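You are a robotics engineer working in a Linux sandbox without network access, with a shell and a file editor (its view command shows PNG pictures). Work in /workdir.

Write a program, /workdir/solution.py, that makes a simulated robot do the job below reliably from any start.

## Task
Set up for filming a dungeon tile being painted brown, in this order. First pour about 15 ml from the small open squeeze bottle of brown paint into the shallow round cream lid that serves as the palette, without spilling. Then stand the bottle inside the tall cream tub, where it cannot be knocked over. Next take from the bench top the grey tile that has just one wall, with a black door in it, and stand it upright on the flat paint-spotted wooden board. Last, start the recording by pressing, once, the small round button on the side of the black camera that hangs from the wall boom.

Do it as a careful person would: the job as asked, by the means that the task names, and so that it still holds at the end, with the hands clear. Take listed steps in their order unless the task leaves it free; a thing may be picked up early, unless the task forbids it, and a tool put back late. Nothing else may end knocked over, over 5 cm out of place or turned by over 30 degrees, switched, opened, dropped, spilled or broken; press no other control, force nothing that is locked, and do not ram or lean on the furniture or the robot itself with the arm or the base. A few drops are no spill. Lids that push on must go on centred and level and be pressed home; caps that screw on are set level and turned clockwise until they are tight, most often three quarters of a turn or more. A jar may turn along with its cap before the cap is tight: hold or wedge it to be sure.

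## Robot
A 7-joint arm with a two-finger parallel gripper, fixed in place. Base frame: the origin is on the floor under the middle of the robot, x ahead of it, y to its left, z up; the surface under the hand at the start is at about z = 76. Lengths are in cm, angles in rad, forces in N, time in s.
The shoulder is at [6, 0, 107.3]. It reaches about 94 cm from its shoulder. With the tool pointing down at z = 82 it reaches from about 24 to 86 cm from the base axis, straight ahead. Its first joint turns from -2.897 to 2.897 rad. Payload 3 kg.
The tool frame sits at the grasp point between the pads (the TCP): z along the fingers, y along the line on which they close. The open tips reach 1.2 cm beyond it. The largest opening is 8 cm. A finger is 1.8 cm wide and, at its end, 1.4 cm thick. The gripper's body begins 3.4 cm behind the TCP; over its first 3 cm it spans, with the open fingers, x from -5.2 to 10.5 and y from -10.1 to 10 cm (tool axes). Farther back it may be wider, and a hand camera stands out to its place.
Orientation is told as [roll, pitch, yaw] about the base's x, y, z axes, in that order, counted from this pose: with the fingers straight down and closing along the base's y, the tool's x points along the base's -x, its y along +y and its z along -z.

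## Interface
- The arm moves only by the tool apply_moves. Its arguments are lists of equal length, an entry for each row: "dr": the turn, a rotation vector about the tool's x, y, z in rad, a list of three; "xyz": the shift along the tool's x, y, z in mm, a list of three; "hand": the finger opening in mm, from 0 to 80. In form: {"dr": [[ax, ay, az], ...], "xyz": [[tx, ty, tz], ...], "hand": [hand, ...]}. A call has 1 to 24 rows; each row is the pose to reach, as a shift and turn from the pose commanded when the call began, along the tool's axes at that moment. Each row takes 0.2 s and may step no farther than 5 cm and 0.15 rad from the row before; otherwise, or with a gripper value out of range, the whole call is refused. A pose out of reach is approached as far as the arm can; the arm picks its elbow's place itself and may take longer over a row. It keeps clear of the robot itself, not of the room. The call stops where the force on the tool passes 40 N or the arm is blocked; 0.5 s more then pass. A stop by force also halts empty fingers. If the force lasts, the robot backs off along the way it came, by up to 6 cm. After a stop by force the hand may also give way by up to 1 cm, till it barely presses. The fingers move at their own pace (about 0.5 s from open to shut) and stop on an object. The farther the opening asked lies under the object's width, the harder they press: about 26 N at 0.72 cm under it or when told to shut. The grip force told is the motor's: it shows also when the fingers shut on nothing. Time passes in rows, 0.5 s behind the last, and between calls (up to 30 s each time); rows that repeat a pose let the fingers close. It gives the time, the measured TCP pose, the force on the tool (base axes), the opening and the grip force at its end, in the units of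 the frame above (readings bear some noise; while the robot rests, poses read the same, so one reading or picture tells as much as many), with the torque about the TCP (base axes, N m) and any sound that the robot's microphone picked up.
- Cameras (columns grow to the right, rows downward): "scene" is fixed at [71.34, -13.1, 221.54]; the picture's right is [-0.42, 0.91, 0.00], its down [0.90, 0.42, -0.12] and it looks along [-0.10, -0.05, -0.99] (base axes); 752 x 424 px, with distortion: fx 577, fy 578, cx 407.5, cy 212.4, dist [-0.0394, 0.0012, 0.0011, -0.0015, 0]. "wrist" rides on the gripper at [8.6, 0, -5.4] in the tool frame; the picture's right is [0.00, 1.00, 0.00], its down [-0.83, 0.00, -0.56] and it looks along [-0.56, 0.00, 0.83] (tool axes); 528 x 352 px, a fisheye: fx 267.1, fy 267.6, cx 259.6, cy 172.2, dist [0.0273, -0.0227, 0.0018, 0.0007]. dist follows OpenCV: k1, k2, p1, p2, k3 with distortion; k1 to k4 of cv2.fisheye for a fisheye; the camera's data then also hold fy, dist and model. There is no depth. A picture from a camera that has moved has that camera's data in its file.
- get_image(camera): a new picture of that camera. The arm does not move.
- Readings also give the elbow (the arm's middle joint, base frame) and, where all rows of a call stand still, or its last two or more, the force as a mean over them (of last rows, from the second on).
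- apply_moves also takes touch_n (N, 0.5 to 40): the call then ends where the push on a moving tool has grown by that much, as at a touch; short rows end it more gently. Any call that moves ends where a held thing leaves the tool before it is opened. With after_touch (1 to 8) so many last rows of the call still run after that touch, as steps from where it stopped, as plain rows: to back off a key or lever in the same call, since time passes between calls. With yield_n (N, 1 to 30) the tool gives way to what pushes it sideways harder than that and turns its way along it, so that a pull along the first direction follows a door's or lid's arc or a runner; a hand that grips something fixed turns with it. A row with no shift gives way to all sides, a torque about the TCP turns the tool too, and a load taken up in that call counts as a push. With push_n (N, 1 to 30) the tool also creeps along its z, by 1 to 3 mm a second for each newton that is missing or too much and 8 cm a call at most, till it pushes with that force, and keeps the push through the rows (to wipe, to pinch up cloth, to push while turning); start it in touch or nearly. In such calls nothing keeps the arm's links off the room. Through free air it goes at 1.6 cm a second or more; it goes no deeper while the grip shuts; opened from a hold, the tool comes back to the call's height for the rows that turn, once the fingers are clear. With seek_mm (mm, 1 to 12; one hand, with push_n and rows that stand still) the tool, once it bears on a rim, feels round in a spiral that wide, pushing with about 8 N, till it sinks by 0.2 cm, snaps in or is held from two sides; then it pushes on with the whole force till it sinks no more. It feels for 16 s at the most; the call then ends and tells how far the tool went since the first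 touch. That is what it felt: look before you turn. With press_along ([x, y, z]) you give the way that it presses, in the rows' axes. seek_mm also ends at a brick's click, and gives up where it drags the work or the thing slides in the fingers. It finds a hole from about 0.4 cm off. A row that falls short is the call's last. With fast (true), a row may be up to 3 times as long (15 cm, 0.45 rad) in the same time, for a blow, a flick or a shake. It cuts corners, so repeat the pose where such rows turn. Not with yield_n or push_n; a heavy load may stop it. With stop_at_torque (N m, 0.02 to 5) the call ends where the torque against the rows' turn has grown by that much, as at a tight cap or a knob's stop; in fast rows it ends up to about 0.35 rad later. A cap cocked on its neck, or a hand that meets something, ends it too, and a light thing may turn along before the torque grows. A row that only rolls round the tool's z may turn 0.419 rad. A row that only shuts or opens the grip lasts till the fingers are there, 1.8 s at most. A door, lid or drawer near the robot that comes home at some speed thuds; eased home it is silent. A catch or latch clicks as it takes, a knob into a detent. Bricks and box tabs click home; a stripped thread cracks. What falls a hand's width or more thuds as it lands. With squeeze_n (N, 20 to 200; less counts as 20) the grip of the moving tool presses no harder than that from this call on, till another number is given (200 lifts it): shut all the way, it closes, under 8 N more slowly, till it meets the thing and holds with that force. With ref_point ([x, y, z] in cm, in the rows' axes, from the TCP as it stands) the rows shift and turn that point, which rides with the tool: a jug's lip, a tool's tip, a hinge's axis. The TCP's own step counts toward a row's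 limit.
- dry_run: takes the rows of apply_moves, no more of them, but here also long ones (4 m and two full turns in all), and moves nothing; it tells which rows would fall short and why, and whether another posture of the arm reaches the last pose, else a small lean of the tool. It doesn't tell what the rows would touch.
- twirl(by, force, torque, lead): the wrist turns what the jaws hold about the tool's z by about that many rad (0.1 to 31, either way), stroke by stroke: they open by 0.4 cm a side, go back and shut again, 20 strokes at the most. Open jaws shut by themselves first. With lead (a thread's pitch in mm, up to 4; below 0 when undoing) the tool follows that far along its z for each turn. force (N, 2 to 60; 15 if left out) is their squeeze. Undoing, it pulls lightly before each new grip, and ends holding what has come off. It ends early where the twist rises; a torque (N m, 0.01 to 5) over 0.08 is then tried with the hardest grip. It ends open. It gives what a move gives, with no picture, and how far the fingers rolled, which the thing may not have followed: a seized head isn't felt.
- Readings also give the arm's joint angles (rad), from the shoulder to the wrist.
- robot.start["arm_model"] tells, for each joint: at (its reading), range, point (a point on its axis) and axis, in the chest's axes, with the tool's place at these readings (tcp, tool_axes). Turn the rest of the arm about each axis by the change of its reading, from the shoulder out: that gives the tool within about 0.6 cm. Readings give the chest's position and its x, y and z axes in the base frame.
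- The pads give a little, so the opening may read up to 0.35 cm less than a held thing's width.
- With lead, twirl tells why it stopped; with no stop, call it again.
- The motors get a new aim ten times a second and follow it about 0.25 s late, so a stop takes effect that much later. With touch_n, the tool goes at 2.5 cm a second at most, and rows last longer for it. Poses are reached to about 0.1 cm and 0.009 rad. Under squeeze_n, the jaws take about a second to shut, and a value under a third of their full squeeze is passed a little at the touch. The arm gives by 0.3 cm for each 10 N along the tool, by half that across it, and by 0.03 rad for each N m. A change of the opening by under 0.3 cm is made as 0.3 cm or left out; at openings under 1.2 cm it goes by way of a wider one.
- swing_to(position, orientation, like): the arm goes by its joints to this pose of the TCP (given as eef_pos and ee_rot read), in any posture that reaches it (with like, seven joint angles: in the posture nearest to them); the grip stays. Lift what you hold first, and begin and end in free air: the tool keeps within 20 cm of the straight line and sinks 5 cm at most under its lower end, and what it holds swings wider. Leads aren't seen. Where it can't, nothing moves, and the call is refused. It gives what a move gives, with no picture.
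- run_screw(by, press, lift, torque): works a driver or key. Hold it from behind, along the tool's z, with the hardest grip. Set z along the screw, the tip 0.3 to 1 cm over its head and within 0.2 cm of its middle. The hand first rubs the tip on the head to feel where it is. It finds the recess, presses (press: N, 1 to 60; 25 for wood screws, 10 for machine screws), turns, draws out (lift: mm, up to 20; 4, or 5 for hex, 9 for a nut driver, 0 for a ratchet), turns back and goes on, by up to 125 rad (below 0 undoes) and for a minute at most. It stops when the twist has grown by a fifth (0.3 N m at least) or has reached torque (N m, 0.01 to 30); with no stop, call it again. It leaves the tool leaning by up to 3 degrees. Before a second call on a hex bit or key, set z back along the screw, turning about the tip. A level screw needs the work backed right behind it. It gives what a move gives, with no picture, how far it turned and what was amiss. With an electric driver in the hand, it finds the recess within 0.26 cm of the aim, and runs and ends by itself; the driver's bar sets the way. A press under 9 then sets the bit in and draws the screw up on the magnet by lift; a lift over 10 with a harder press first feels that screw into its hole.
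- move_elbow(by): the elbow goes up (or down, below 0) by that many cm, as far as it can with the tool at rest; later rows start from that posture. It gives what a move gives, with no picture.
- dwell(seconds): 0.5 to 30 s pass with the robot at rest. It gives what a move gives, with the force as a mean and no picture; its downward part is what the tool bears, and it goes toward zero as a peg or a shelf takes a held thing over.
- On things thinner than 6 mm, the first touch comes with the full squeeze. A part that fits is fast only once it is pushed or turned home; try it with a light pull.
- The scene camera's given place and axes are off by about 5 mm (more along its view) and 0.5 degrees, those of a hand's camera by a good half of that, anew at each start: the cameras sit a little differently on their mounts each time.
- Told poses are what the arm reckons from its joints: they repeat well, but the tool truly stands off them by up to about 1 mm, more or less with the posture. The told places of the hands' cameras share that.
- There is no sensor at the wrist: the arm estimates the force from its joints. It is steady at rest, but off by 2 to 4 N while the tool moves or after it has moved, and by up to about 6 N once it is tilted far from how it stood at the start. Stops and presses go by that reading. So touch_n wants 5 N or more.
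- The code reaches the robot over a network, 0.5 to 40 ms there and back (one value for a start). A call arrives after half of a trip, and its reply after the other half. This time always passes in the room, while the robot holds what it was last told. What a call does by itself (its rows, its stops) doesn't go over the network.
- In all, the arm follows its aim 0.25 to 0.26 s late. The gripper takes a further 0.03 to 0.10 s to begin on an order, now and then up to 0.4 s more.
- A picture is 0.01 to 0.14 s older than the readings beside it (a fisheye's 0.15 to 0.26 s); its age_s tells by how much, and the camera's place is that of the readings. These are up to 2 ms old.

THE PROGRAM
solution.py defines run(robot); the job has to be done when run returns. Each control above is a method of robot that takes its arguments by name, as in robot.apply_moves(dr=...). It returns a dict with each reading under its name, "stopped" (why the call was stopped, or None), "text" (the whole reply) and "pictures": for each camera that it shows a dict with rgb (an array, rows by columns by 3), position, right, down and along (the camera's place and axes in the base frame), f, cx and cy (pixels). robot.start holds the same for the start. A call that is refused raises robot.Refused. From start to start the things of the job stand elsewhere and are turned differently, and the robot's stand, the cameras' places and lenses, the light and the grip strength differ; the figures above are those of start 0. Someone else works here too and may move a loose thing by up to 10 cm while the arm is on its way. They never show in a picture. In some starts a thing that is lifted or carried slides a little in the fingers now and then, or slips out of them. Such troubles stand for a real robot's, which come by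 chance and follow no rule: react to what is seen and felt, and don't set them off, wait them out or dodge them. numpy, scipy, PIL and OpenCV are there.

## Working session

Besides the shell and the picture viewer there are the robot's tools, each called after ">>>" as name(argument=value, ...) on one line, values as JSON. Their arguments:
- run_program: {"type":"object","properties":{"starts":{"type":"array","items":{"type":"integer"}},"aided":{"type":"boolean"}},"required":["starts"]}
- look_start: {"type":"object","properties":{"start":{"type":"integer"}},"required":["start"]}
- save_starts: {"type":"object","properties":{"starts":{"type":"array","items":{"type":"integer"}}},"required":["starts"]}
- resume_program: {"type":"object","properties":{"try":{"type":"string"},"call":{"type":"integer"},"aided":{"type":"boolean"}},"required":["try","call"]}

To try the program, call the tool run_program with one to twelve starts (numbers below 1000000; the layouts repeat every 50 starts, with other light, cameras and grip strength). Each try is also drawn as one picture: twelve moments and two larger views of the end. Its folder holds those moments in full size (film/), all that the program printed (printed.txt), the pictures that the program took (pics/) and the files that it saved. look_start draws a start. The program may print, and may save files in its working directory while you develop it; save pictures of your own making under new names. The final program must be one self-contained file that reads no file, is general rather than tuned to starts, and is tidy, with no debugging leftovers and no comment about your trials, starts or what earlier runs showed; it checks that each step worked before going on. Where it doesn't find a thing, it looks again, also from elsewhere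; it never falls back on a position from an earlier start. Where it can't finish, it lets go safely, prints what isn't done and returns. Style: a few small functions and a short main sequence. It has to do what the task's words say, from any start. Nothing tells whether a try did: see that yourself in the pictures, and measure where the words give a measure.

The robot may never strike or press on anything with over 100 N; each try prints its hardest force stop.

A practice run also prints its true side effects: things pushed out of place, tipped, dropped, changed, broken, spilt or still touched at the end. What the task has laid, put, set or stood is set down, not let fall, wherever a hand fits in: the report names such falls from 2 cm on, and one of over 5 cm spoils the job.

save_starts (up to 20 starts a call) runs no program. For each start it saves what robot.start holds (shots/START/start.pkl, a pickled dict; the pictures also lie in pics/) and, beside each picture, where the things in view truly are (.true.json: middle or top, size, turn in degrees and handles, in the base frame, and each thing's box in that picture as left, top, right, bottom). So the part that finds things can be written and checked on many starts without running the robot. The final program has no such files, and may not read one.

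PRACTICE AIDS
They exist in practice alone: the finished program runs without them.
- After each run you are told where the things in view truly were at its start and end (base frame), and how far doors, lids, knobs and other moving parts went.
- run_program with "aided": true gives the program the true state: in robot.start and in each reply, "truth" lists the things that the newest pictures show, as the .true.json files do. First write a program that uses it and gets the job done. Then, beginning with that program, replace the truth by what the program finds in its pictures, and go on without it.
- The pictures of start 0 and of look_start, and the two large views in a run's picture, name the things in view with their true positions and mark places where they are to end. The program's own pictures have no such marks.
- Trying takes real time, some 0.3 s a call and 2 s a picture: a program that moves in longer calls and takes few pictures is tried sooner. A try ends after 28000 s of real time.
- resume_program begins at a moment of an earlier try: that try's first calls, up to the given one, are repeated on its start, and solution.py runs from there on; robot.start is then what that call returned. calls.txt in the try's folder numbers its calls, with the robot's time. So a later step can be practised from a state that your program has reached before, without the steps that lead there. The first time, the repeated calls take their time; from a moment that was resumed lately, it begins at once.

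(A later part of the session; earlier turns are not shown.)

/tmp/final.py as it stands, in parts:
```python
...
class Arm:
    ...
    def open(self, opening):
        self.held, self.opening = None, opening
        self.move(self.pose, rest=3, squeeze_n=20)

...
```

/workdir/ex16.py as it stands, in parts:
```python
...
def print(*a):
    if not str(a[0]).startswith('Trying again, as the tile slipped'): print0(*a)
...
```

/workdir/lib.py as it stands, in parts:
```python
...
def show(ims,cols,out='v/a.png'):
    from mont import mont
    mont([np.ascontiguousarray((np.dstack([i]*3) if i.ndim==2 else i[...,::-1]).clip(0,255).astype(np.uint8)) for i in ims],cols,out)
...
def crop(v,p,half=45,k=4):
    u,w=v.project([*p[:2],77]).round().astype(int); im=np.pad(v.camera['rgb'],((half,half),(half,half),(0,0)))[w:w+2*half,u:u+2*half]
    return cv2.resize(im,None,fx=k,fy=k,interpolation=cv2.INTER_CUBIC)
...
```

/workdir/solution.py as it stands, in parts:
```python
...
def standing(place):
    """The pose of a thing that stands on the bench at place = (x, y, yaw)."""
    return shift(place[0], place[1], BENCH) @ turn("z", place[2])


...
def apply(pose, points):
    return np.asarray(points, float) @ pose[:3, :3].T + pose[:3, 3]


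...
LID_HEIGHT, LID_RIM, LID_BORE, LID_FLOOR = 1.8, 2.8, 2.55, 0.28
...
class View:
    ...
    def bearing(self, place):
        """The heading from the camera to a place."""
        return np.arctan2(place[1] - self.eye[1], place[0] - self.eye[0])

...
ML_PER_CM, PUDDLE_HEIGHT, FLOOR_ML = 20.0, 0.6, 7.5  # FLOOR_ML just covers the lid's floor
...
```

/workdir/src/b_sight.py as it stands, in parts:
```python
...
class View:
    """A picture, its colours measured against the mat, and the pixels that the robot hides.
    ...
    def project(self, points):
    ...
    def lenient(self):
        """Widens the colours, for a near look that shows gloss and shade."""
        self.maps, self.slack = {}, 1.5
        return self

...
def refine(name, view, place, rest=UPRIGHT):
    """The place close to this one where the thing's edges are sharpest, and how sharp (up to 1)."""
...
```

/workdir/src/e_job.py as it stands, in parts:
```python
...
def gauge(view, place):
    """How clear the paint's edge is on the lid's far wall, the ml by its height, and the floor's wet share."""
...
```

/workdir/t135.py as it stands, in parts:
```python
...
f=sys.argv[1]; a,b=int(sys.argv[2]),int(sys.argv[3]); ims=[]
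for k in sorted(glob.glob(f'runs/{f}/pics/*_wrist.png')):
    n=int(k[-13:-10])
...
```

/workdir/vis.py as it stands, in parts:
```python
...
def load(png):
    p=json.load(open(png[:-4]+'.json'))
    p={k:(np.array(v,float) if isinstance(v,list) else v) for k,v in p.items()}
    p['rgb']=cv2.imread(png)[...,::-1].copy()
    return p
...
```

```bash
cd /workdir && export OMP_NUM_THREADS=1 OPENBLAS_NUM_THREADS=1; cat > t138.py <<'E'
# lid crops and gauge from the last near views of unaided runs
from lib import *
LID=eval(sys.argv[2]); ims=[]
for s,xy in LID.items():
    f=f'runs/{sys.argv[1]}_start{s}'; cool=[]; rows=[]
    for k in sorted(glob.glob(f+'/pics/*_wrist.png')):
        v=View(dict(json.load(open(k[:-3]+'json')),rgb=cv2.imread(k)[...,::-1]),cool)
        c=np.array([*xy,77]); d=np.linalg.norm(c-v.eye); u,w=v.project(c)
        if d>34 or not(50<u<478 and 35<w<300) or (c-v.eye)@v.axes[2]<0: continue
        p,q=refine('lid',copy(v).lenient(),np.array([*xy,0.]))
        if q<0.7 or np.linalg.norm(p[:2]-xy)>1: continue
        clear,ml,wet=gauge(v,p)
        if wet>0.5: rows.append((int(k[-13:-10]),clear,ml,v,p,d))
    print(s,' '.join(f'{k}:{ml:.1f}/{c*100:.0f}' for k,c,ml,*_ in rows[-6:]))
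    k,c,ml,v,p,d=rows[-1]; h=int(267*4.2/d); im=cv2.resize(crop(v,p,h,4),(260,260)); cv2.putText(im,f'{s} #{k}',(4,14),0,0.45,(255,255,0)); ims.append(im)
show(ims,6)
E
python3 t138.py 082 "{723232:(84.4,16.3),925497:(64.3,18.8),740894:(73,9.4),703733:(43.4,14.1),518878:(65.5,3.7),443731:(68.2,30.8),626755:(45.5,24.1),786991:(31.5,-19),367854:(60.2,10.1),856365:(34,23.7),644510:(59.5,6.1),84436:(43.7,16.5)}"
```

```text
723232 68:7.7/57 73:8.4/69 89:10.3/58 93:10.3/58 107:14.8/64 132:13.6/51
925497 116:12.3/57 124:6.9/38 134:12.7/56 166:16.9/48 174:9.8/41 175:9.5/40
740894 79:10.0/43 89:13.9/66 120:14.3/56 128:12.8/51 129:12.5/50
703733 123:14.0/54 129:23.3/35 139:12.6/69 175:13.2/59 183:12.9/56 184:12.7/56
518878 80:10.1/63 86:10.0/64 101:15.0/62 155:16.7/52 162:20.7/40 163:20.7/40
443731 95:11.6/60 109:11.4/55 114:8.1/49 128:10.0/36 139:15.6/60 147:17.0/42
626755 83:10.4/64 127:15.8/59
786991 94:9.8/45 101:24.3/26 106:16.8/67 151:17.6/56 158:15.8/50 159:16.1/50
367854 84:5.2/57 88:5.1/57 105:11.8/43 116:16.2/57 122:14.7/47 144:10.8/40
856365 75:11.2/48 85:23.9/36 98:11.4/42 103:24.2/30 117:23.5/42 125:16.7/65
644510 84:9.6/65 88:9.6/66 102:14.0/60 138:14.4/53 146:13.5/51 147:13.1/51
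84436 95:12.6/46 102:23.9/33 108:24.3/19 142:11.3/47 150:6.6/33 151:7.0/34
```

View /workdir/v/a.png

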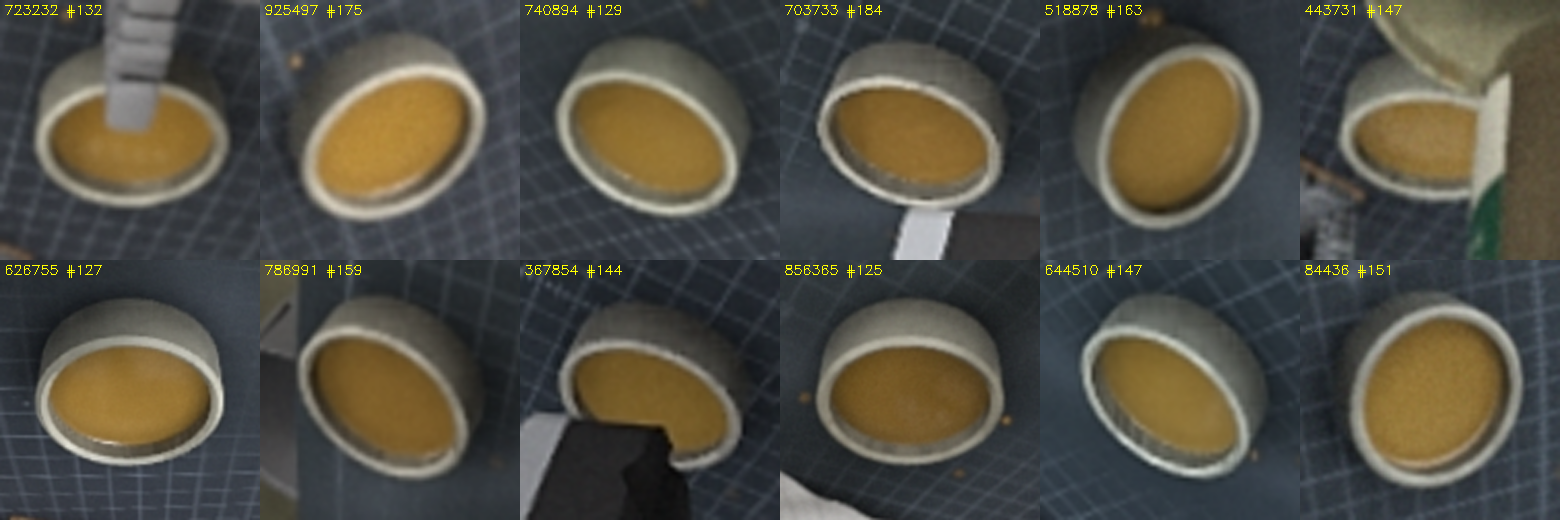

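View /workdir/runs/082_start84436/film.png

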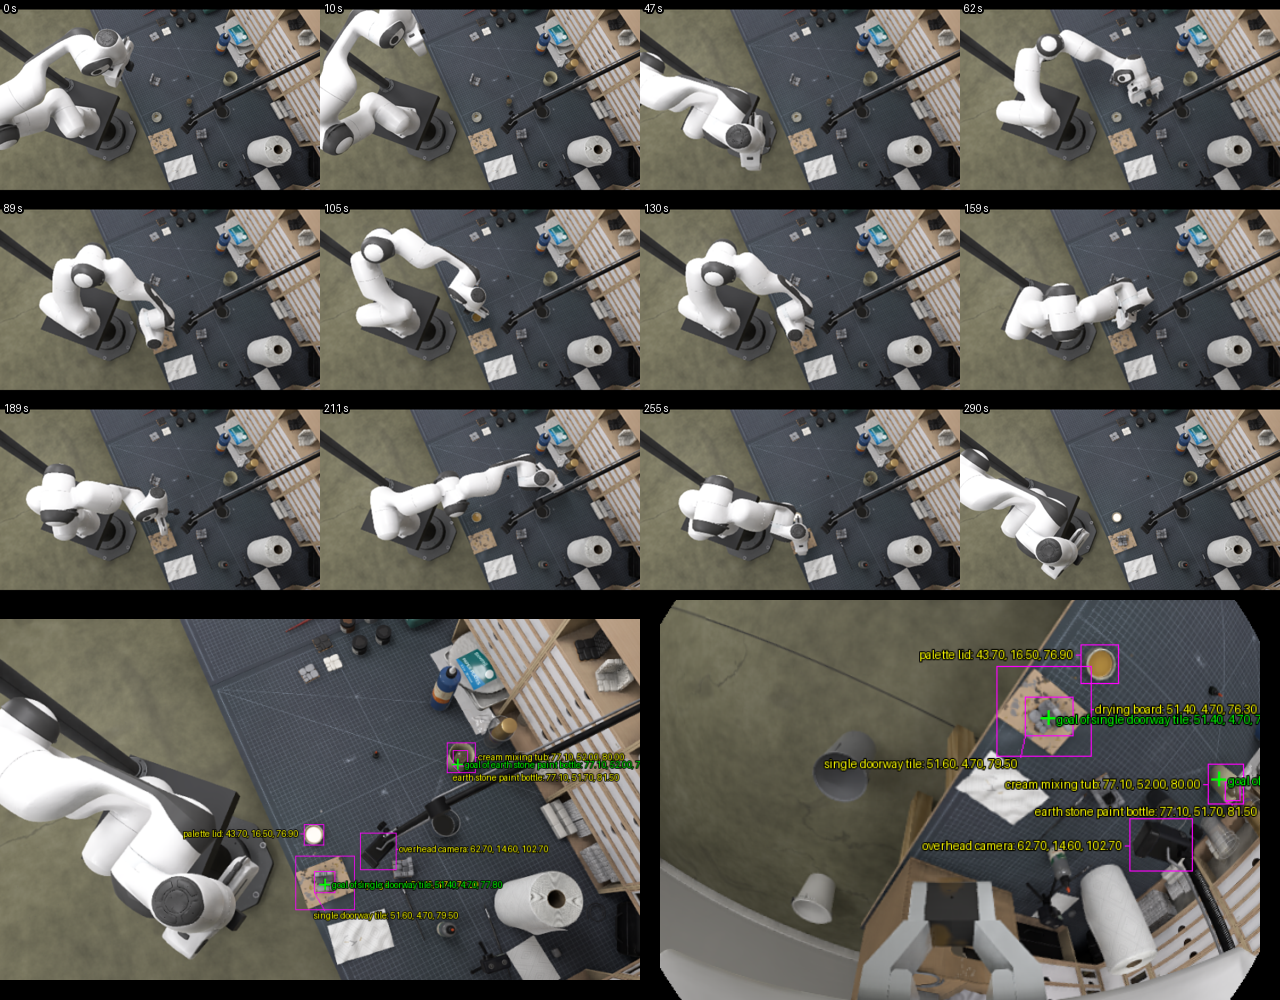

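```bash
cd /workdir && cmp solution.py final_v2.py && echo same && wc -l solution.py && python3 -c "import ast;ast.parse(open('solution.py').read());print('ok')" && grep -n "open(\|pickle\|np.load\|imread\|truth\|imwrite" solution.py | head; ls | head -80
```

```text
same
1331 solution.py
ok
663:    def open(self, opening):
965:    arm.open(8)
973:            arm.open(0)
983:            arm.open(8)
998:        arm.open(min(8.0, arm.width + wider))
1016:        arm.open(8)
1255:    arm.open(0)
1305:    arm.open(8)
__pycache__
base.py
dev_dump.py
dev_log.py
dev_restore.py
dev_world.py
draw.txt
e1.py
e2.py
e3.py
ed.py
ex1.py
ex10.py
ex11.py
ex12.py
ex13.py
ex14.py
ex15.py
ex16.py
ex17.py
ex2.py
ex3.py
ex4.py
ex5.py
ex6.py
ex7.py
ex8.py
ex9.py
final_v1.py
final_v2.py
kin.py
lib.py
lst.py
m1.py
m2.py
m3.py
m4.py
m5.py
m6.py
m7.py
mk.sh
mkfinal.py
mont.py
o1.txt
o2.txt
par.sh
pics
runs
rv.py
shots
solution.py
src
src_v1
src_v2
src_v3
src_v4
start0
t1.py
t10.py
t100.py
t101.py
t102.py
t103.py
t104.py
t105.py
t106.py
t107.py
t108.py
t109.py
t11.py
t110.py
t111.py
t112.py
t113.py
t114.py
t115.py
t116.py
t117.py
t118.py
t119.py
```

>>> run_program(starts=[296190,150179,767137,181056,286175,220126,752416,636061,564396,621324,341838,698858])

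```text
start 296190: the program ran to its end; ended at 274 s after 133 calls; force stops 0; side effects: none; picture: runs/083_start296190/film.png
truly, at the start (base frame, cm): earth stone paint bottle middle [71.0, 46.4, 81.1], turned -173.0 degrees; palette lid middle [63.6, 23.2, 76.9], turned -33.0 degrees; cream mixing tub middle [58.0, 31.1, 80.0], turned 40.0 degrees; single doorway tile middle [48.2, 53.7, 78.9], turned 42.0 degrees; drying board middle [52.9, 2.4, 76.3], turned 87.0 degrees; overhead camera middle [69.7, 7.5, 102.7], turned to -35.0 degrees (shut -35.0, open 35.0)
truly, at the end (base frame, cm): earth stone paint bottle middle [58.0, 30.9, 81.5], turned -114.0 degrees; palette lid middle [63.6, 23.2, 76.9], turned -33.0 degrees; cream mixing tub middle [58.0, 31.1, 80.0], turned 40.0 degrees; single doorway tile middle [52.9, 2.5, 79.5], turned -48.0 degrees; drying board middle [52.9, 2.4, 76.3], turned 87.0 degrees
truly, parts that move: overhead camera turns from -35 (shut) to 35 (open) degrees: -35 at the start, -35 to -31.6 on the way, -31.6 at the end; overhead camera record key slides from 0 (shut) to 2 (open) mm: -0 at the start, -0 to 1.5 on the way, -0 at the end; camera boom turns from -12 (shut) to 75 (open) degrees: -12 at the start, -12 to -12 on the way, -12 at the end
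The lid holds 14 ml, or a little more.

start 150179: the program ran to its end; ended at 306 s after 153 calls; force stops 0; side effects: none; picture: runs/083_start150179/film.png
truly, at the start (base frame, cm): earth stone paint bottle middle [69.5, -22.5, 81.1], turned 143.0 degrees; palette lid middle [64.1, -46.3, 76.9], turned 4.0 degrees; cream mixing tub middle [80.0, -28.5, 80.0], turned -112.0 degrees; single doorway tile middle [52.8, -37.3, 78.9], turned -41.0 degrees; drying board middle [47.6, -21.9, 76.3], turned 162.0 degrees; overhead camera middle [59.6, -49.0, 102.7], turned to -35.0 degrees (shut -35.0, open 35.0)
truly, at the end (base frame, cm): earth stone paint bottle middle [79.8, -28.4, 81.5], turned 122.0 degrees; palette lid middle [64.1, -46.3, 76.9], turned 4.0 degrees; cream mixing tub middle [80.0, -28.5, 80.0], turned -112.0 degrees; single doorway tile middle [47.6, -22.0, 79.5], turned -18.0 degrees; drying board middle [47.6, -21.9, 76.3], turned 162.0 degrees; overhead camera middle [59.6, -49.0, 102.7], turned to -33.2 degrees (shut -35.0, open 35.0)
truly, parts that move: overhead camera turns from -35 (shut) to 35 (open) degrees: -35 at the start, -35 to -33.2 on the way, -33.2 at the end; overhead camera record key slides from 0 (shut) to 2 (open) mm: -0 at the start, -0 to 1.4 on the way, -0 at the end; tripod camera shutter key slides from 0 (shut) to 2 (open) mm: -0 at the start, -0 to -0 on the way, -0 at the end
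The lid holds 15 ml, or a little more.

start 767137: the program ran to its end; ended at 280 s after 137 calls; force stops 0; side effects: none; picture: runs/083_start767137/film.png
truly, at the start (base frame, cm): earth stone paint bottle middle [72.8, 41.7, 81.1], turned -104.0 degrees; palette lid middle [72.6, 16.1, 76.9], turned -168.0 degrees; cream mixing tub middle [73.9, 30.1, 80.0], turned 151.0 degrees; single doorway tile middle [36.8, 53.0, 78.9], turned -86.0 degrees; drying board middle [48.6, 19.2, 76.3], turned -54.0 degrees; overhead camera middle [73.3, 11.0, 102.7], turned to -35.0 degrees (shut -35.0, open 35.0)
truly, at the end (base frame, cm): earth stone paint bottle middle [73.6, 30.1, 81.5], turned -73.0 degrees; palette lid middle [72.6, 16.1, 76.9], turned -168.0 degrees; cream mixing tub middle [73.9, 30.1, 80.0], turned 151.0 degrees; single doorway tile middle [48.6, 19.2, 79.5], turned -114.0 degrees; drying board middle [48.7, 19.2, 76.3], turned -54.0 degrees; overhead camera middle [73.3, 11.0, 102.7], turned to -34.8 degrees (shut -35.0, open 35.0)
truly, parts that move: overhead camera turns from -35 (shut) to 35 (open) degrees: -35 at the start, -35 to -34.8 on the way, -34.8 at the end; overhead camera record key slides from 0 (shut) to 2 (open) mm: -0 at the start, -0 to 1.5 on the way, -0 at the end; camera boom turns from -12 (shut) to 75 (open) degrees: -12 at the start, -12 to -12 on the way, -12 at the end
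The lid holds 17 ml, or a little more.

start 181056: the program ran to its end; ended at 253 s after 128 calls; force stops 0; side effects: none; picture: runs/083_start181056/film.png
truly, at the start (base frame, cm): earth stone paint bottle middle [41.9, 81.0, 81.1], turned 51.0 degrees; palette lid middle [58.4, 38.6, 76.9], turned -33.0 degrees; cream mixing tub middle [29.1, 84.5, 80.0], turned -162.0 degrees; single doorway tile middle [31.9, 71.6, 78.9], turned 158.0 degrees; drying board middle [27.2, 50.8, 76.3], turned 121.0 degrees
truly, at the end (base frame, cm): earth stone paint bottle middle [29.0, 84.3, 81.5], turned 75.0 degrees; palette lid middle [58.4, 38.6, 76.9], turned -33.0 degrees; cream mixing tub middle [29.1, 84.5, 80.0], turned -162.0 degrees; single doorway tile middle [27.1, 50.9, 79.5], turned 151.0 degrees; drying board middle [27.2, 50.8, 76.3], turned 121.0 degrees; overhead camera middle [54.0, 54.6, 102.7], turned to -34.1 degrees (shut -35.0, open 35.0)
truly, parts that move: overhead camera turns from -35 (shut) to 35 (open) degrees: -35 at the start, -35 to -34.1 on the way, -34.1 at the end; tripod camera shutter key slides from 0 (shut) to 2 (open) mm: -0 at the start, -0 to -0 on the way, -0 at the end; tripod camera record key slides from 0 (shut) to 2 (open) mm: -0 at the start, -0 to -0 on the way, -0 at the end; overhead camera record key slides from 0 (shut) to 2 (open) mm: -0 at the start, -0 to 1.5 on the way, -0 at the end
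The lid holds 15 ml, or a little more.

start 286175: the program ran to its end; ended at 334 s after 159 calls; force stops 0; side effects: none; picture: runs/083_start286175/film.png
truly, at the start (base frame, cm): earth stone paint bottle middle [18.3, 69.9, 81.1], turned 106.0 degrees; palette lid middle [50.1, 44.3, 76.9], turned -28.0 degrees; cream mixing tub middle [30.7, 85.1, 80.0], turned 131.0 degrees; single doorway tile middle [23.4, 42.1, 78.9], turned 28.0 degrees; drying board middle [42.0, 58.0, 76.3], turned 88.0 degrees
truly, at the end (base frame, cm): earth stone paint bottle middle [30.9, 84.9, 81.5], turned 69.0 degrees; palette lid middle [50.1, 44.3, 76.9], turned -28.0 degrees; cream mixing tub middle [30.7, 85.1, 80.0], turned 131.0 degrees; single doorway tile middle [41.9, 57.7, 79.5], turned -1.0 degrees; drying board middle [42.0, 58.0, 76.3], turned 88.0 degrees; overhead camera middle [49.0, 49.6, 102.7], turned to -34.9 degrees (shut -35.0, open 35.0)
truly, parts that move: overhead camera turns from -35 (shut) to 35 (open) degrees: -35 at the start, -35 to -34.9 on the way, -34.9 at the end; tripod camera shutter key slides from 0 (shut) to 2 (open) mm: -0 at the start, -0 to -0 on the way, -0 at the end; centre unit first drawer slides from 0 (shut) to 110 (open) mm: -0 at the start, -0 to -0 on the way, -0 at the end; overhead camera record key slides from 0 (shut) to 2 (open) mm: -0 at the start, -0 to 1.4 on the way, -0 at the end
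Trying again, as the bottle slipped out of the fingers.
The lid holds 14 ml, or a little more.

start 220126: the program ran to its end; ended at 313 s after 151 calls; force stops 0; side effects: none; picture: runs/083_start220126/film.png
truly, at the start (base frame, cm): earth stone paint bottle middle [67.3, 44.0, 81.1], turned -67.0 degrees; palette lid middle [59.7, 7.5, 76.9], turned -171.0 degrees; cream mixing tub middle [82.2, 19.0, 80.0], turned -138.0 degrees; single doorway tile middle [67.8, 18.2, 78.9], turned -54.0 degrees; drying board middle [44.3, 20.6, 76.3], turned 43.0 degrees; overhead camera record key middle [79.5, 7.2, 103.5], slid to -0.0 (shut 0.0, open 0.2); overhead camera middle [80.3, 4.0, 102.7], turned to -35.0 degrees (shut -35.0, open 35.0)
truly, at the end (base frame, cm): earth stone paint bottle middle [82.3, 19.0, 81.5], turned 171.0 degrees; palette lid middle [59.7, 7.5, 76.9], turned -171.0 degrees; cream mixing tub middle [82.2, 19.0, 80.0], turned -138.0 degrees; single doorway tile middle [44.3, 20.4, 79.5], turned -17.0 degrees; drying board middle [44.3, 20.6, 76.3], turned 43.0 degrees; overhead camera record key middle [79.5, 7.2, 103.4], slid to -0.0 (shut 0.0, open 0.2)
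truly, parts that move: overhead camera record key slides from 0 (shut) to 2 (open) mm: -0 at the start, -0 to 1.4 on the way, -0 at the end; overhead camera turns from -35 (shut) to 35 (open) degrees: -35 at the start, -35 to -33.4 on the way, -33.4 at the end
The lid holds 16 ml, or a little more.

start 752416: the program ran to its end; ended at 409 s after 221 calls; force stops 0; side effects: none; picture: runs/083_start752416/film.png
truly, at the start (base frame, cm): earth stone paint bottle middle [45.3, 31.3, 81.1], turned -49.0 degrees; palette lid middle [69.7, 1.1, 76.9], turned -45.0 degrees; cream mixing tub middle [84.6, 34.2, 80.0], turned 112.0 degrees; single doorway tile middle [62.4, 9.4, 78.9], turned -139.0 degrees; drying board middle [76.2, 22.1, 76.3], turned 141.0 degrees
truly, at the end (base frame, cm): earth stone paint bottle middle [84.4, 34.0, 81.5], turned -78.0 degrees; palette lid middle [69.7, 1.1, 76.9], turned -45.0 degrees; cream mixing tub middle [84.6, 34.2, 80.0], turned 112.0 degrees; single doorway tile middle [76.5, 22.0, 79.5], turned 96.0 degrees; drying board middle [76.3, 22.1, 76.3], turned 141.0 degrees; overhead camera record key middle [75.9, 10.7, 103.5], slid to -0.0 (shut 0.0, open 0.2)
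truly, parts that move: overhead camera turns from -35 (shut) to 35 (open) degrees: -35 at the start, -35 to -34.8 on the way, -34.8 at the end; tripod camera shutter key slides from 0 (shut) to 2 (open) mm: -0 at the start, -0 to -0 on the way, -0 at the end; tripod camera record key slides from 0 (shut) to 2 (open) mm: -0 at the start, -0 to -0 on the way, -0 at the end; overhead camera record key slides from 0 (shut) to 2 (open) mm: -0 at the start, -0 to 1.4 on the way, -0 at the end
Trying again, as the bottle slipped out of the fingers.
The lid holds 13 ml, or a little more.

start 636061: the program ran to its end; ended at 268 s after 134 calls; force stops 0; side effects: none; picture: runs/083_start636061/film.png
truly, at the start (base frame, cm): earth stone paint bottle middle [58.0, 19.3, 81.1], turned -11.0 degrees; palette lid middle [60.7, 7.7, 76.9], turned -58.0 degrees; cream mixing tub middle [73.3, 55.8, 80.0], turned 47.0 degrees; single doorway tile middle [53.4, 56.6, 78.9], turned 4.0 degrees; drying board middle [59.6, 35.6, 76.3], turned -89.0 degrees; overhead camera middle [62.7, 14.6, 102.7], turned to -35.0 degrees (shut -35.0, open 35.0)
truly, at the end (base frame, cm): earth stone paint bottle middle [73.4, 55.6, 81.5], turned 43.0 degrees; palette lid middle [60.7, 7.7, 76.9], turned -58.0 degrees; cream mixing tub middle [73.3, 55.8, 80.0], turned 47.0 degrees; single doorway tile middle [59.4, 35.5, 79.5], turned -13.0 degrees; drying board middle [59.6, 35.6, 76.3], turned -89.0 degrees; overhead camera record key middle [61.8, 17.9, 103.4], slid to -0.0 (shut 0.0, open 0.2)
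truly, parts that move: overhead camera turns from -35 (shut) to 35 (open) degrees: -35 at the start, -35 to -33 on the way, -33 at the end; overhead camera record key slides from 0 (shut) to 2 (open) mm: -0 at the start, -0 to 1.4 on the way, -0 at the end; camera boom turns from -12 (shut) to 75 (open) degrees: -12 at the start, -12 to -12 on the way, -12 at the end; tripod camera shutter key slides from 0 (shut) to 2 (open) mm: -0 at the start, -0 to -0 on the way, -0 at the end; tripod camera record key slides from 0 (shut) to 2 (open) mm: -0 at the start, -0 to -0 on the way, -0 at the end; centre unit fourth drawer slides from 0 (shut) to 110 (open) mm: 0 at the start, 0 to 0 on the way, 0 at the end; centre unit first drawer slides from 0 (shut) to 110 (open) mm: -0 at the start, -0 to -0 on the way, -0 at the end
The lid holds 15 ml, or a little more.

start 564396: the program ran to its end; ended at 442 s after 212 calls; force stops 0; side effects: none; picture: runs/083_start564396/film.png
truly, at the start (base frame, cm): earth stone paint bottle middle [55.5, 11.4, 81.1], turned -127.0 degrees; palette lid middle [86.4, -3.7, 76.9], turned 33.0 degrees; cream mixing tub middle [72.6, 25.1, 80.0], turned 138.0 degrees; single doorway tile middle [61.7, 60.9, 78.9], turned -117.0 degrees; drying board middle [54.0, 40.1, 76.3], turned -17.0 degrees; overhead camera middle [64.6, 6.0, 102.7], turned to -35.0 degrees (shut -35.0, open 35.0)
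truly, at the end (base frame, cm): earth stone paint bottle middle [72.5, 25.2, 81.5], turned -108.0 degrees; palette lid middle [86.4, -3.7, 76.9], turned 33.0 degrees; cream mixing tub middle [72.6, 25.1, 80.0], turned 138.0 degrees; single doorway tile middle [54.0, 40.2, 79.5], turned -137.0 degrees; drying board middle [54.0, 40.1, 76.3], turned -17.0 degrees; overhead camera middle [64.6, 6.0, 102.7], turned to -34.8 degrees (shut -35.0, open 35.0)
truly, parts that move: overhead camera turns from -35 (shut) to 35 (open) degrees: -35 at the start, -35 to -34.8 on the way, -34.8 at the end; camera boom turns from -12 (shut) to 75 (open) degrees: -12 at the start, -12 to -12 on the way, -12 at the end; overhead camera record key slides from 0 (shut) to 2 (open) mm: -0 at the start, -0 to 1.3 on the way, -0 at the end; tripod camera shutter key slides from 0 (shut) to 2 (open) mm: -0 at the start, -0 to -0 on the way, -0 at the end; tripod camera record key slides from 0 (shut) to 2 (open) mm: -0 at the start, -0 to -0 on the way, -0 at the end
The lid holds 13 ml, or a little more.

start 621324: the program ran to its end; ended at 268 s after 140 calls; force stops 0; side effects: none; picture: runs/083_start621324/film.png
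truly, at the start (base frame, cm): earth stone paint bottle middle [31.9, 56.2, 81.1], turned -120.0 degrees; palette lid middle [56.5, 41.5, 76.9], turned 133.0 degrees; cream mixing tub middle [73.0, 57.1, 80.0], turned 151.0 degrees; single doorway tile middle [51.6, 61.1, 78.9], turned -68.0 degrees; drying board middle [21.5, 42.9, 76.3], turned 13.0 degrees; overhead camera middle [55.6, 21.6, 102.7], turned to -35.0 degrees (shut -35.0, open 35.0)
truly, at the end (base frame, cm): earth stone paint bottle middle [72.8, 57.0, 81.5], turned 138.0 degrees; palette lid middle [56.5, 41.5, 76.9], turned 133.0 degrees; cream mixing tub middle [73.0, 57.1, 80.0], turned 151.0 degrees; single doorway tile middle [21.3, 42.7, 79.5], turned -47.0 degrees; drying board middle [21.5, 42.8, 76.3], turned 13.0 degrees; overhead camera middle [55.6, 21.6, 102.7], turned to -34.9 degrees (shut -35.0, open 35.0)
truly, parts that move: overhead camera turns from -35 (shut) to 35 (open) degrees: -35 at the start, -35 to -34.9 on the way, -34.9 at the end; overhead camera record key slides from 0 (shut) to 2 (open) mm: -0 at the start, -0 to 1.4 on the way, -0 at the end; centre unit first drawer slides from 0 (shut) to 110 (open) mm: -0 at the start, -0 to -0 on the way, -0 at the end; centre unit second drawer slides from 0 (shut) to 110 (open) mm: 0 at the start, 0 to 0 on the way, 0 at the end
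The lid holds 14 ml, or a little more.

start 341838: the program ran to its end; ended at 412 s after 212 calls; force stops 0; side effects: none; picture: runs/083_start341838/film.png
truly, at the start (base frame, cm): earth stone paint bottle middle [62.2, 40.5, 81.1], turned -167.0 degrees; palette lid middle [74.5, 24.5, 76.9], turned -64.0 degrees; cream mixing tub middle [68.2, 56.5, 80.0], turned -94.0 degrees; single doorway tile middle [49.4, 33.2, 78.9], turned 158.0 degrees; drying board middle [45.5, 18.2, 76.3], turned -11.0 degrees
truly, at the end (base frame, cm): earth stone paint bottle middle [68.0, 56.6, 81.5], turned 57.0 degrees; palette lid middle [74.5, 24.5, 76.9], turned -64.0 degrees; cream mixing tub middle [68.2, 56.5, 80.0], turned -94.0 degrees; single doorway tile middle [45.6, 18.5, 79.5], turned 140.0 degrees; drying board middle [45.5, 18.2, 76.3], turned -11.0 degrees; overhead camera middle [76.8, 7.5, 102.7], turned to -34.9 degrees (shut -35.0, open 35.0)
truly, parts that move: overhead camera record key slides from 0 (shut) to 2 (open) mm: -0 at the start, -0 to 1.4 on the way, -0 at the end; overhead camera turns from -35 (shut) to 35 (open) degrees: -35 at the start, -35 to -34.9 on the way, -34.9 at the end; camera boom turns from -12 (shut) to 75 (open) degrees: -12 at the start, -12 to -12 on the way, -12 at the end
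The lid holds 17 ml, or a little more.

start 698858: the program ran to its end; ended at 289 s after 145 calls; force stops 0; side effects: none; picture: runs/083_start698858/film.png
truly, at the start (base frame, cm): earth stone paint bottle middle [41.5, 51.3, 81.1], turned -77.0 degrees; palette lid middle [50.9, 9.8, 76.9], turned -22.0 degrees; cream mixing tub middle [66.0, 57.8, 80.0], turned 34.0 degrees; single doorway tile middle [19.9, 44.1, 78.9], turned -14.0 degrees; drying board middle [30.6, 25.8, 76.3], turned 35.0 degrees; overhead camera middle [55.6, 21.7, 102.7], turned to -35.0 degrees (shut -35.0, open 35.0)
truly, at the end (base frame, cm): earth stone paint bottle middle [65.9, 57.9, 81.5], turned -129.0 degrees; palette lid middle [50.9, 9.8, 76.9], turned -22.0 degrees; cream mixing tub middle [66.0, 57.8, 80.0], turned 34.0 degrees; single doorway tile middle [30.6, 25.7, 79.5], turned -39.0 degrees; drying board middle [30.6, 25.8, 76.3], turned 35.0 degrees; overhead camera middle [55.6, 21.7, 102.7], turned to -34.9 degrees (shut -35.0, open 35.0)
truly, parts that move: overhead camera turns from -35 (shut) to 35 (open) degrees: -35 at the start, -35 to -34.9 on the way, -34.9 at the end; overhead camera record key slides from 0 (shut) to 2 (open) mm: -0 at the start, -0 to 1.3 on the way, -0 at the end; tripod camera shutter key slides from 0 (shut) to 2 (open) mm: -0 at the start, -0 to -0 on the way, -0 at the end; camera boom turns from -12 (shut) to 75 (open) degrees: -12 at the start, -12 to -12 on the way, -12 at the end
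The lid holds 16 ml, or a little more.
```

```bash
cd /workdir && export OMP_NUM_THREADS=1 OPENBLAS_NUM_THREADS=1 && cat t138.py && python3 t138.py 083 "{296190:(63.6,23.2),150179:(64.1,-46.3),767137:(72.6,16.1),181056:(58.4,38.6),286175:(50.1,44.3),220126:(59.7,7.5),752416:(69.7,1.1),636061:(60.7,7.7),564396:(86.4,-3.7),621324:(56.5,41.5),341838:(74.5,24.5),698858:(50.9,9.8)}"
```

```text
# lid crops and gauge from the last near views of unaided runs
from lib import *
LID=eval(sys.argv[2]); ims=[]
for s,xy in LID.items():
    f=f'runs/{sys.argv[1]}_start{s}'; cool=[]; rows=[]
    for k in sorted(glob.glob(f+'/pics/*_wrist.png')):
        v=View(dict(json.load(open(k[:-3]+'json')),rgb=cv2.imread(k)[...,::-1]),cool)
        c=np.array([*xy,77]); d=np.linalg.norm(c-v.eye); u,w=v.project(c)
        if d>34 or not(50<u<478 and 35<w<300) or (c-v.eye)@v.axes[2]<0: continue
        p,q=refine('lid',copy(v).lenient(),np.array([*xy,0.]))
        if q<0.7 or np.linalg.norm(p[:2]-xy)>1: continue
        clear,ml,wet=gauge(v,p)
        if wet>0.5: rows.append((int(k[-13:-10]),clear,ml,v,p,d))
    print(s,' '.join(f'{k}:{ml:.1f}/{c*100:.0f}' for k,c,ml,*_ in rows[-6:]))
    k,c,ml,v,p,d=rows[-1]; h=int(267*4.2/d); im=cv2.resize(crop(v,p,h,4),(260,260)); cv2.putText(im,f'{s} #{k}',(4,14),0,0.45,(255,255,0)); ims.append(im)
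show(ims,6)
296190 74:9.3/58 77:9.1/57 92:14.6/59 131:20.6/50 139:20.1/38 140:20.1/37
150179 121:15.1/52 123:16.7/56 142:14.1/51 148:17.1/50
767137 87:9.3/58 91:10.0/67 106:16.9/64 147:16.8/51 148:16.8/51 157:12.4/37
181056 62:10.2/45 69:9.8/66 75:10.0/61 91:14.8/58
286175 115:12.6/44 119:11.6/46 168:22.1/40 169:22.1/41
220126 93:9.5/59 107:11.0/64 111:11.0/64 125:16.2/63 147:21.7/46 149:20.1/47
752416 101:23.6/23 218:15.5/56 220:16.8/66
636061 58:7.8/69 63:8.0/69 78:11.6/58 82:11.7/58 97:15.2/62
564396 93:3.1/50 108:6.5/55 116:10.5/61 125:6.4/60 139:7.6/43 148:12.8/43
621324 64:8.1/36 70:8.6/68 77:9.4/52 93:8.3/38 98:24.5/26 107:14.3/63
341838 117:5.0/50 132:7.4/50 142:10.2/61 146:10.4/53 160:14.5/36 166:17.3/63
698858 61:9.2/67 76:10.2/60 80:10.0/60 96:10.6/58 99:10.6/63 114:16.1/59
```

```bash
cd /workdir && grep -n "def show" -A12 lib.py; ls -t *.png /tmp/*.png 2>/dev/null | head -3; grep -n "def gauge" -B2 -A60 solution.py
```

```text
24:def show(ims,cols,out='v/a.png'):
25-    from mont import mont
26-    mont([np.ascontiguousarray((np.dstack([i]*3) if i.ndim==2 else i[...,::-1]).clip(0,255).astype(np.uint8)) for i in ims],cols,out)
27-def offline_scene(s):
28-    f=sorted(glob.glob(f'runs/013_start{s}'))[-1]
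29-    arm,V=load_run(f,False); sc=Scene(arm)
30-    ok=sc.take_stock([v for n,v in V[1::2]],[v for n,v in V[2::2]])
31-    return sc,ok,V
32-def height_picture(sc,half=55,k=5):
33-    c=sc.middle[:2].round().astype(int); H=np.pad(sc.heights,60)[c[0]+175-half:c[0]+175+half,c[1]+175-half:c[1]+175+half]
34-    im=cv2.applyColorMap((np.sqrt(H/42)*255).astype(np.uint8),cv2.COLORMAP_TURBO)[...,::-1]
35-    im=cv2.resize(np.ascontiguousarray(im),None,fx=k,fy=k,interpolation=0)
36-    P=lambda p:(int((p[1]-c[1]+half+.5)*k),int((p[0]-c[0]+half+.5)*k))
1070-
1071-
1072:def gauge(view, place):
1073-    """How clear the paint's edge is on the lid's far wall, the ml by its height, and the floor's wet share."""
1074-    lid = standing([*place[:2], view.bearing(place)])
1075-    warmth = view.tint[..., 1].copy()
1076-    wet = np.float32((warmth > 0.7) | (view.rgb.min(2) > 200))
1077-    floor = rings((0.5, PUDDLE_HEIGHT), (1.3, PUDDLE_HEIGHT), (1.7, PUDDLE_HEIGHT)) + (0.6, 0, 0)
1078-    rim = steepest_fall(view, view.rgb[..., 0].copy(), lid, LID_RIM + np.linspace(-0.4, 0.4, 33), LID_HEIGHT)[0]
1079-    _, level, clear = steepest_fall(view, warmth, lid @ shift(rim - LID_RIM), LID_BORE, np.linspace(-0.3, 1.6, 96))
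1080-    return clear, ML_PER_CM * (level - LID_FLOOR), view.sample(wet, apply(lid, floor)[None]).mean()
1081-
1082-
1083-def lid_content(scene, expected):
1084-    """The ml in the lid. The paint's edge is clear only on a lit wall; on a shaded one it reads low."""
1085-    readings = []
1086-    for count in range(3):
1087-        view = scene.inspect("lid")
1088-        clear, amount, wet = gauge(view, scene.places["lid"])
1089-        if clear > 0.57:
1090-            return amount
1091-        readings.append((wet, amount if clear > 0.33 and amount < BRIM_ML else 0))
1092-        if count < 2:
1093-            scene.gaze("lid", (17, 21, 26), view.bearing(scene.places["lid"]))
1094-    wet, amount = np.max(readings, 0)
1095-    return max(amount, expected, FLOOR_ML) if wet > 0.75 else FLOOR_ML * wet
1096-
1097-
1098-def pour_portion(scene, tilt):
1099-    """Holds the bottle at a tilt over the lid till it stops running; ends with the lid in view beside it."""
1100-    arm = scene.arm
1101-
1102-    def way(heading, roll, height, away):
1103-        lid, angles = scene.pose("lid"), (42, 52, 62, 72, 80, tilt)
1104-        poses = [pouring(lid, heading, height, angle * DEG) @ turn("z", roll) @ arm.grip for angle in angles]
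1105-        back = np.r_[-poses[-1][:2, 2] / np.linalg.norm(poses[-1][:2, 2]), 0.4] * away  # out from under the camera
1106-        poses[:3] = [shift(*back * share) @ pose for share, pose in zip((1, 1, 0.5), poses)]
1107-        aside = (np.linalg.inv(poses[0]) @ lid)[1, 3]
1108-        return [poses[0] @ shift(y=aside - np.copysign(7, aside))] + poses[1:]
1109-
1110-    hold_bottle(scene)
1111-    options = list(product(HEADINGS, (-0.3, 0.3, -0.6, 0.6, -0.9, 0.9), (4.4, 6.5, 8.5), (0, 10)))
1112-    moves = [apart(arm.pose, way(*option)[0])[1] > 0.1 for option in options]  # the same way pours alike
1113-    option = scene.reach("lid", way, options, np.abs(options) @ (0, 1, 1, 0.3) + 3 * np.array(moves), tries=2)
1114-    poses = way(*option)
1115-    try:
1116-        arm.move(*poses[1:-1], swivel=0.08)
1117-        for _ in range(3):
1118-            scene.watch("lid")
1119-            if not scene.passable(way(*option)[-1:], "lid"):
1120-                raise Trouble("the bottle has slid too far in the fingers")
1121-            if apart(arm.pose, way(*option)[-1])[1] > 0.5 * DEG:
1122-                arm.move(way(*option)[-1], swivel=0.05)
1123-            arm.wait(4)
1124-    finally:
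1125-        arm.move(poses[4], poses[3], swivel=0.08, rest=5)
1126-        arm.move(poses[2], poses[1], swivel=0.08, rest=5)
1127-    arm.move(poses[0], step=1.5)
1128-
1129-
1130-def pour(scene):
1131-    """Tilts the bottle a little farther each time, till the lid holds about 15 ml."""
1132-    tilt, amount = FIRST_TILT, 0.0
```

View /workdir/v/a.png

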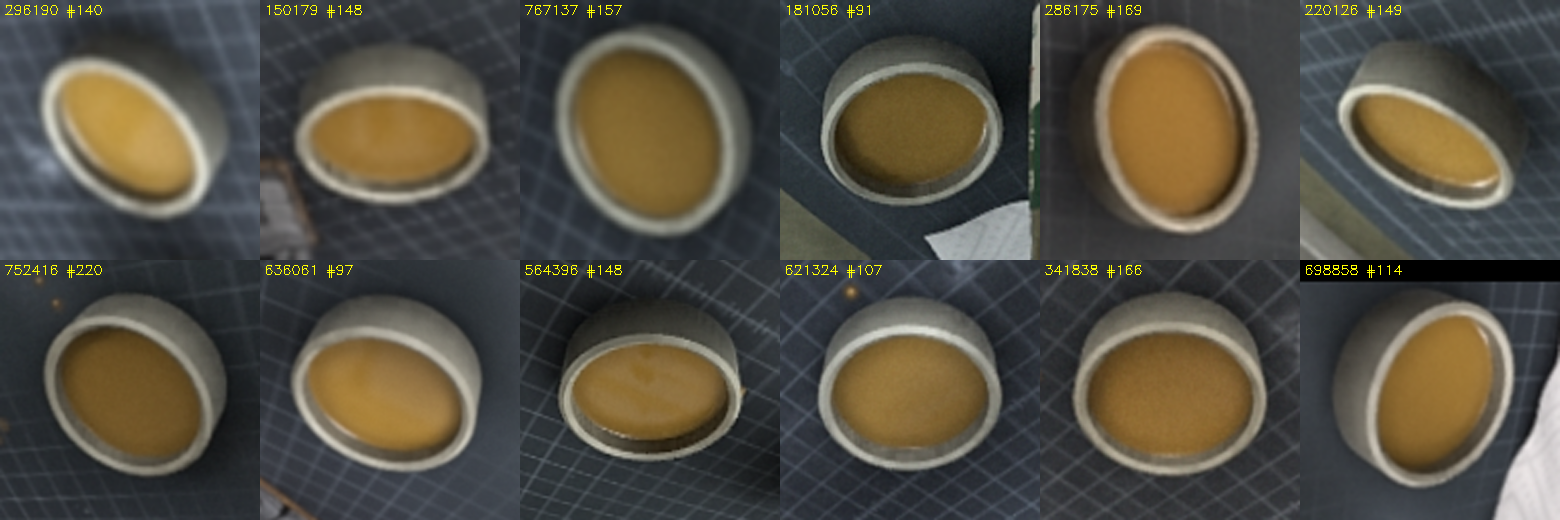

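```bash
cd /workdir && export OMP_NUM_THREADS=1 OPENBLAS_NUM_THREADS=1 && grep -n "^LID_\|^ML_PER\|^FLOOR_ML\|^BRIM\|^PUDDLE\|^FIRST_TILT\|^TARGET\|^WANTED" solution.py; sed -n 1055,1071p solution.py; sed -n 1130,1165p solution.py; cat > t139.py <<'EOF'
# lid wall unrolled, for pairs of views of the same filling
from lib import *
JOBS=eval(sys.argv[2]); ims=[]
for s,(xy,ks) in JOBS.items():
    f=f'runs/{sys.argv[1]}_start{s}'; cool=[]
    for k in sorted(glob.glob(f+'/pics/*_wrist.png')):
        v=View(dict(json.load(open(k[:-3]+'json')),rgb=cv2.imread(k)[...,::-1]),cool)
        n=int(k[-13:-10])
        if n not in ks: continue
        c=np.array([*xy,77]); d=np.linalg.norm(c-v.eye)
        p,q=refine('lid',copy(v).lenient(),np.array([*xy,0.]))
        clear,ml,wet=gauge(v,p)
        el=np.degrees(np.arcsin((v.eye[2]-77)/d))
        print(s,n,'dist %.0f elev %.0f fit %.2f off %s ml %.1f clear %.2f'%(d,el,q,np.round(p[:2]-xy,2),ml,clear))
        lid=standing([*p[:2],v.bearing(p)])
        h=int(267*3.6/d); u,w=v.project(np.array([*p[:2],77.])); 
        S=380; M=np.array([[S/(2*h),0,S/2-u*S/(2*h)],[0,S/(2*h),S/2-w*S/(2*h)]])
        im=cv2.warpAffine(np.ascontiguousarray(v.rgb.astype(np.uint8)),M,(S,S),flags=cv2.INTER_CUBIC)
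        a=np.linspace(-0.9,0.9,7)
        for mlv,col in ((10,(0,255,255)),(15,(0,255,0)),(20,(255,0,0))):
            z=LID_FLOOR+mlv/ML_PER_CM
            P=apply(lid,np.c_[LID_BORE*np.cos(a),LID_BORE*np.sin(a),np.full(len(a),z)])
            for q_ in P:
                x,y=M@np.r_[v.project(q_),1]; cv2.circle(im,(int(round(x)),int(round(y))),1,col,-1)
        cv2.putText(im,f'{s} #{n} {ml:.1f}',(4,14),0,0.5,(255,255,0)); ims.append(im)
show(ims,4)
EOF
python3 t139.py 083 "{296190:((63.6,23.2),(92,131)),286175:((50.1,44.3),(119,168)),220126:((59.7,7.5),(125,147)),767137:((72.6,16.1),(106,147))}"
```

```text
112:LID_HEIGHT, LID_RIM, LID_BORE, LID_FLOOR = 1.8, 2.8, 2.55, 0.28
1038:ML_PER_CM, PUDDLE_HEIGHT, FLOOR_ML = 20.0, 0.6, 7.5  # FLOOR_ML just covers the lid's floor
1039:BRIM_ML = 20.5  # a faint edge that high is the lid's own rim
1041:FIRST_TILT, ML_PER_DEGREE = 86.8, 2.3
def pouring(lid, heading, height, tilt):
    """The pose of the bottle that has its lip over the lid's middle at this tilt."""
    height = max(height, BOTTLE_HEIGHT * np.cos(tilt) + 1.05 * np.sin(tilt) + 2.5)
    return (shift(*lid[:3, 3]) @ turn("z", heading) @ shift(0.9, 0, height) @ turn("y", tilt)
            @ shift(-MOUTH_RADIUS, 0, -BOTTLE_HEIGHT))


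def steepest_fall(view, image, lid, radii, heights):
    """The (radius, height) on this line at which the image falls most on the lid's far side, and by how much."""
    line = np.transpose(np.broadcast_arrays(radii, heights))
    values = view.sample(image, apply(lid, [rings(circle, count=150)[np.r_[-20:21]] for circle in line])).mean(1)
    fall = -np.gradient(gaussian_filter1d(values, 2))
    steps = np.arange(len(line)) - fall.argmax()
    weights = np.maximum(fall - 0.6 * fall.max(), 1e-9) * (abs(steps) < 12)
    return *(weights @ line / weights.sum()), np.ptp(np.interp((-15, 12), steps, values))


def pour(scene):
    """Tilts the bottle a little farther each time, till the lid holds about 15 ml."""
    tilt, amount = FIRST_TILT, 0.0
    while tilt < 115:
        attempt(pour_portion, scene, tilt)
        amount = attempt(lid_content, scene, amount)
        if amount > ENOUGH:
            print(f"The lid holds {amount:.0f} ml, or a little more.")
            return
        step = np.interp(amount, *TILT_STEPS)
        tilt, amount = tilt + step, amount + 0.6 * step * ML_PER_DEGREE  # a cautious guess at the next reading
    raise Trouble("the lid doesn't fill")


def stow_bottle(scene):
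    """Lowers the bottle into the tub as deep as the fingers, which don't fit in, allow."""
    arm = scene.arm

    def goal(heading, short):
        tips = apply(arm.grip, box((-0.9, 0.9), [0], [1.1]))[:, 2].min()
        return standing([*scene.places["tub"][:2], heading]) @ shift(-short, 0, max(TUB_FLOOR, TUB_HEIGHT + 0.5 - tips))

    def way(*option):
        return [goal(*option) @ shift(x, 0, 8.3) @ arm.grip for x in (-6, 0)] + lowering(goal(*option), arm.grip)

    hold_bottle(scene)
    options = list(product(HEADINGS, (0, 0.8)))
    option = scene.reach("tub", way, options, [3 * short for _, short in options])
    arm.move(way(*option)[1])
    scene.watch("tub")
    arm.move(way(*option)[1])
    set_down(scene, goal(*option))


def stow(scene):
    """Stands the bottle in the tub and makes sure that the tub still stands round it."""
296190 92 dist 18 elev 50 fit 0.83 off [-0.16 -0.23] ml 14.6 clear 0.59
296190 131 dist 30 elev 28 fit 0.82 off [ 0.22 -0.46] ml 20.6 clear 0.50
286175 119 dist 18 elev 41 fit 0.81 off [-0.08 -0.61] ml 11.6 clear 0.46
286175 168 dist 27 elev 56 fit 0.83 off [ 0.33 -0.77] ml 22.1 clear 0.40
220126 125 dist 17 elev 49 fit 0.86 off [ 0.01 -0.11] ml 16.2 clear 0.63
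220126 147 dist 28 elev 39 fit 0.86 off [-0.19 -0.17] ml 21.7 clear 0.46
767137 106 dist 16 elev 46 fit 0.89 off [0.35 0.15] ml 16.9 clear 0.64
767137 147 dist 33 elev 39 fit 0.88 off [0.1  0.23] ml 16.8 clear 0.51
```

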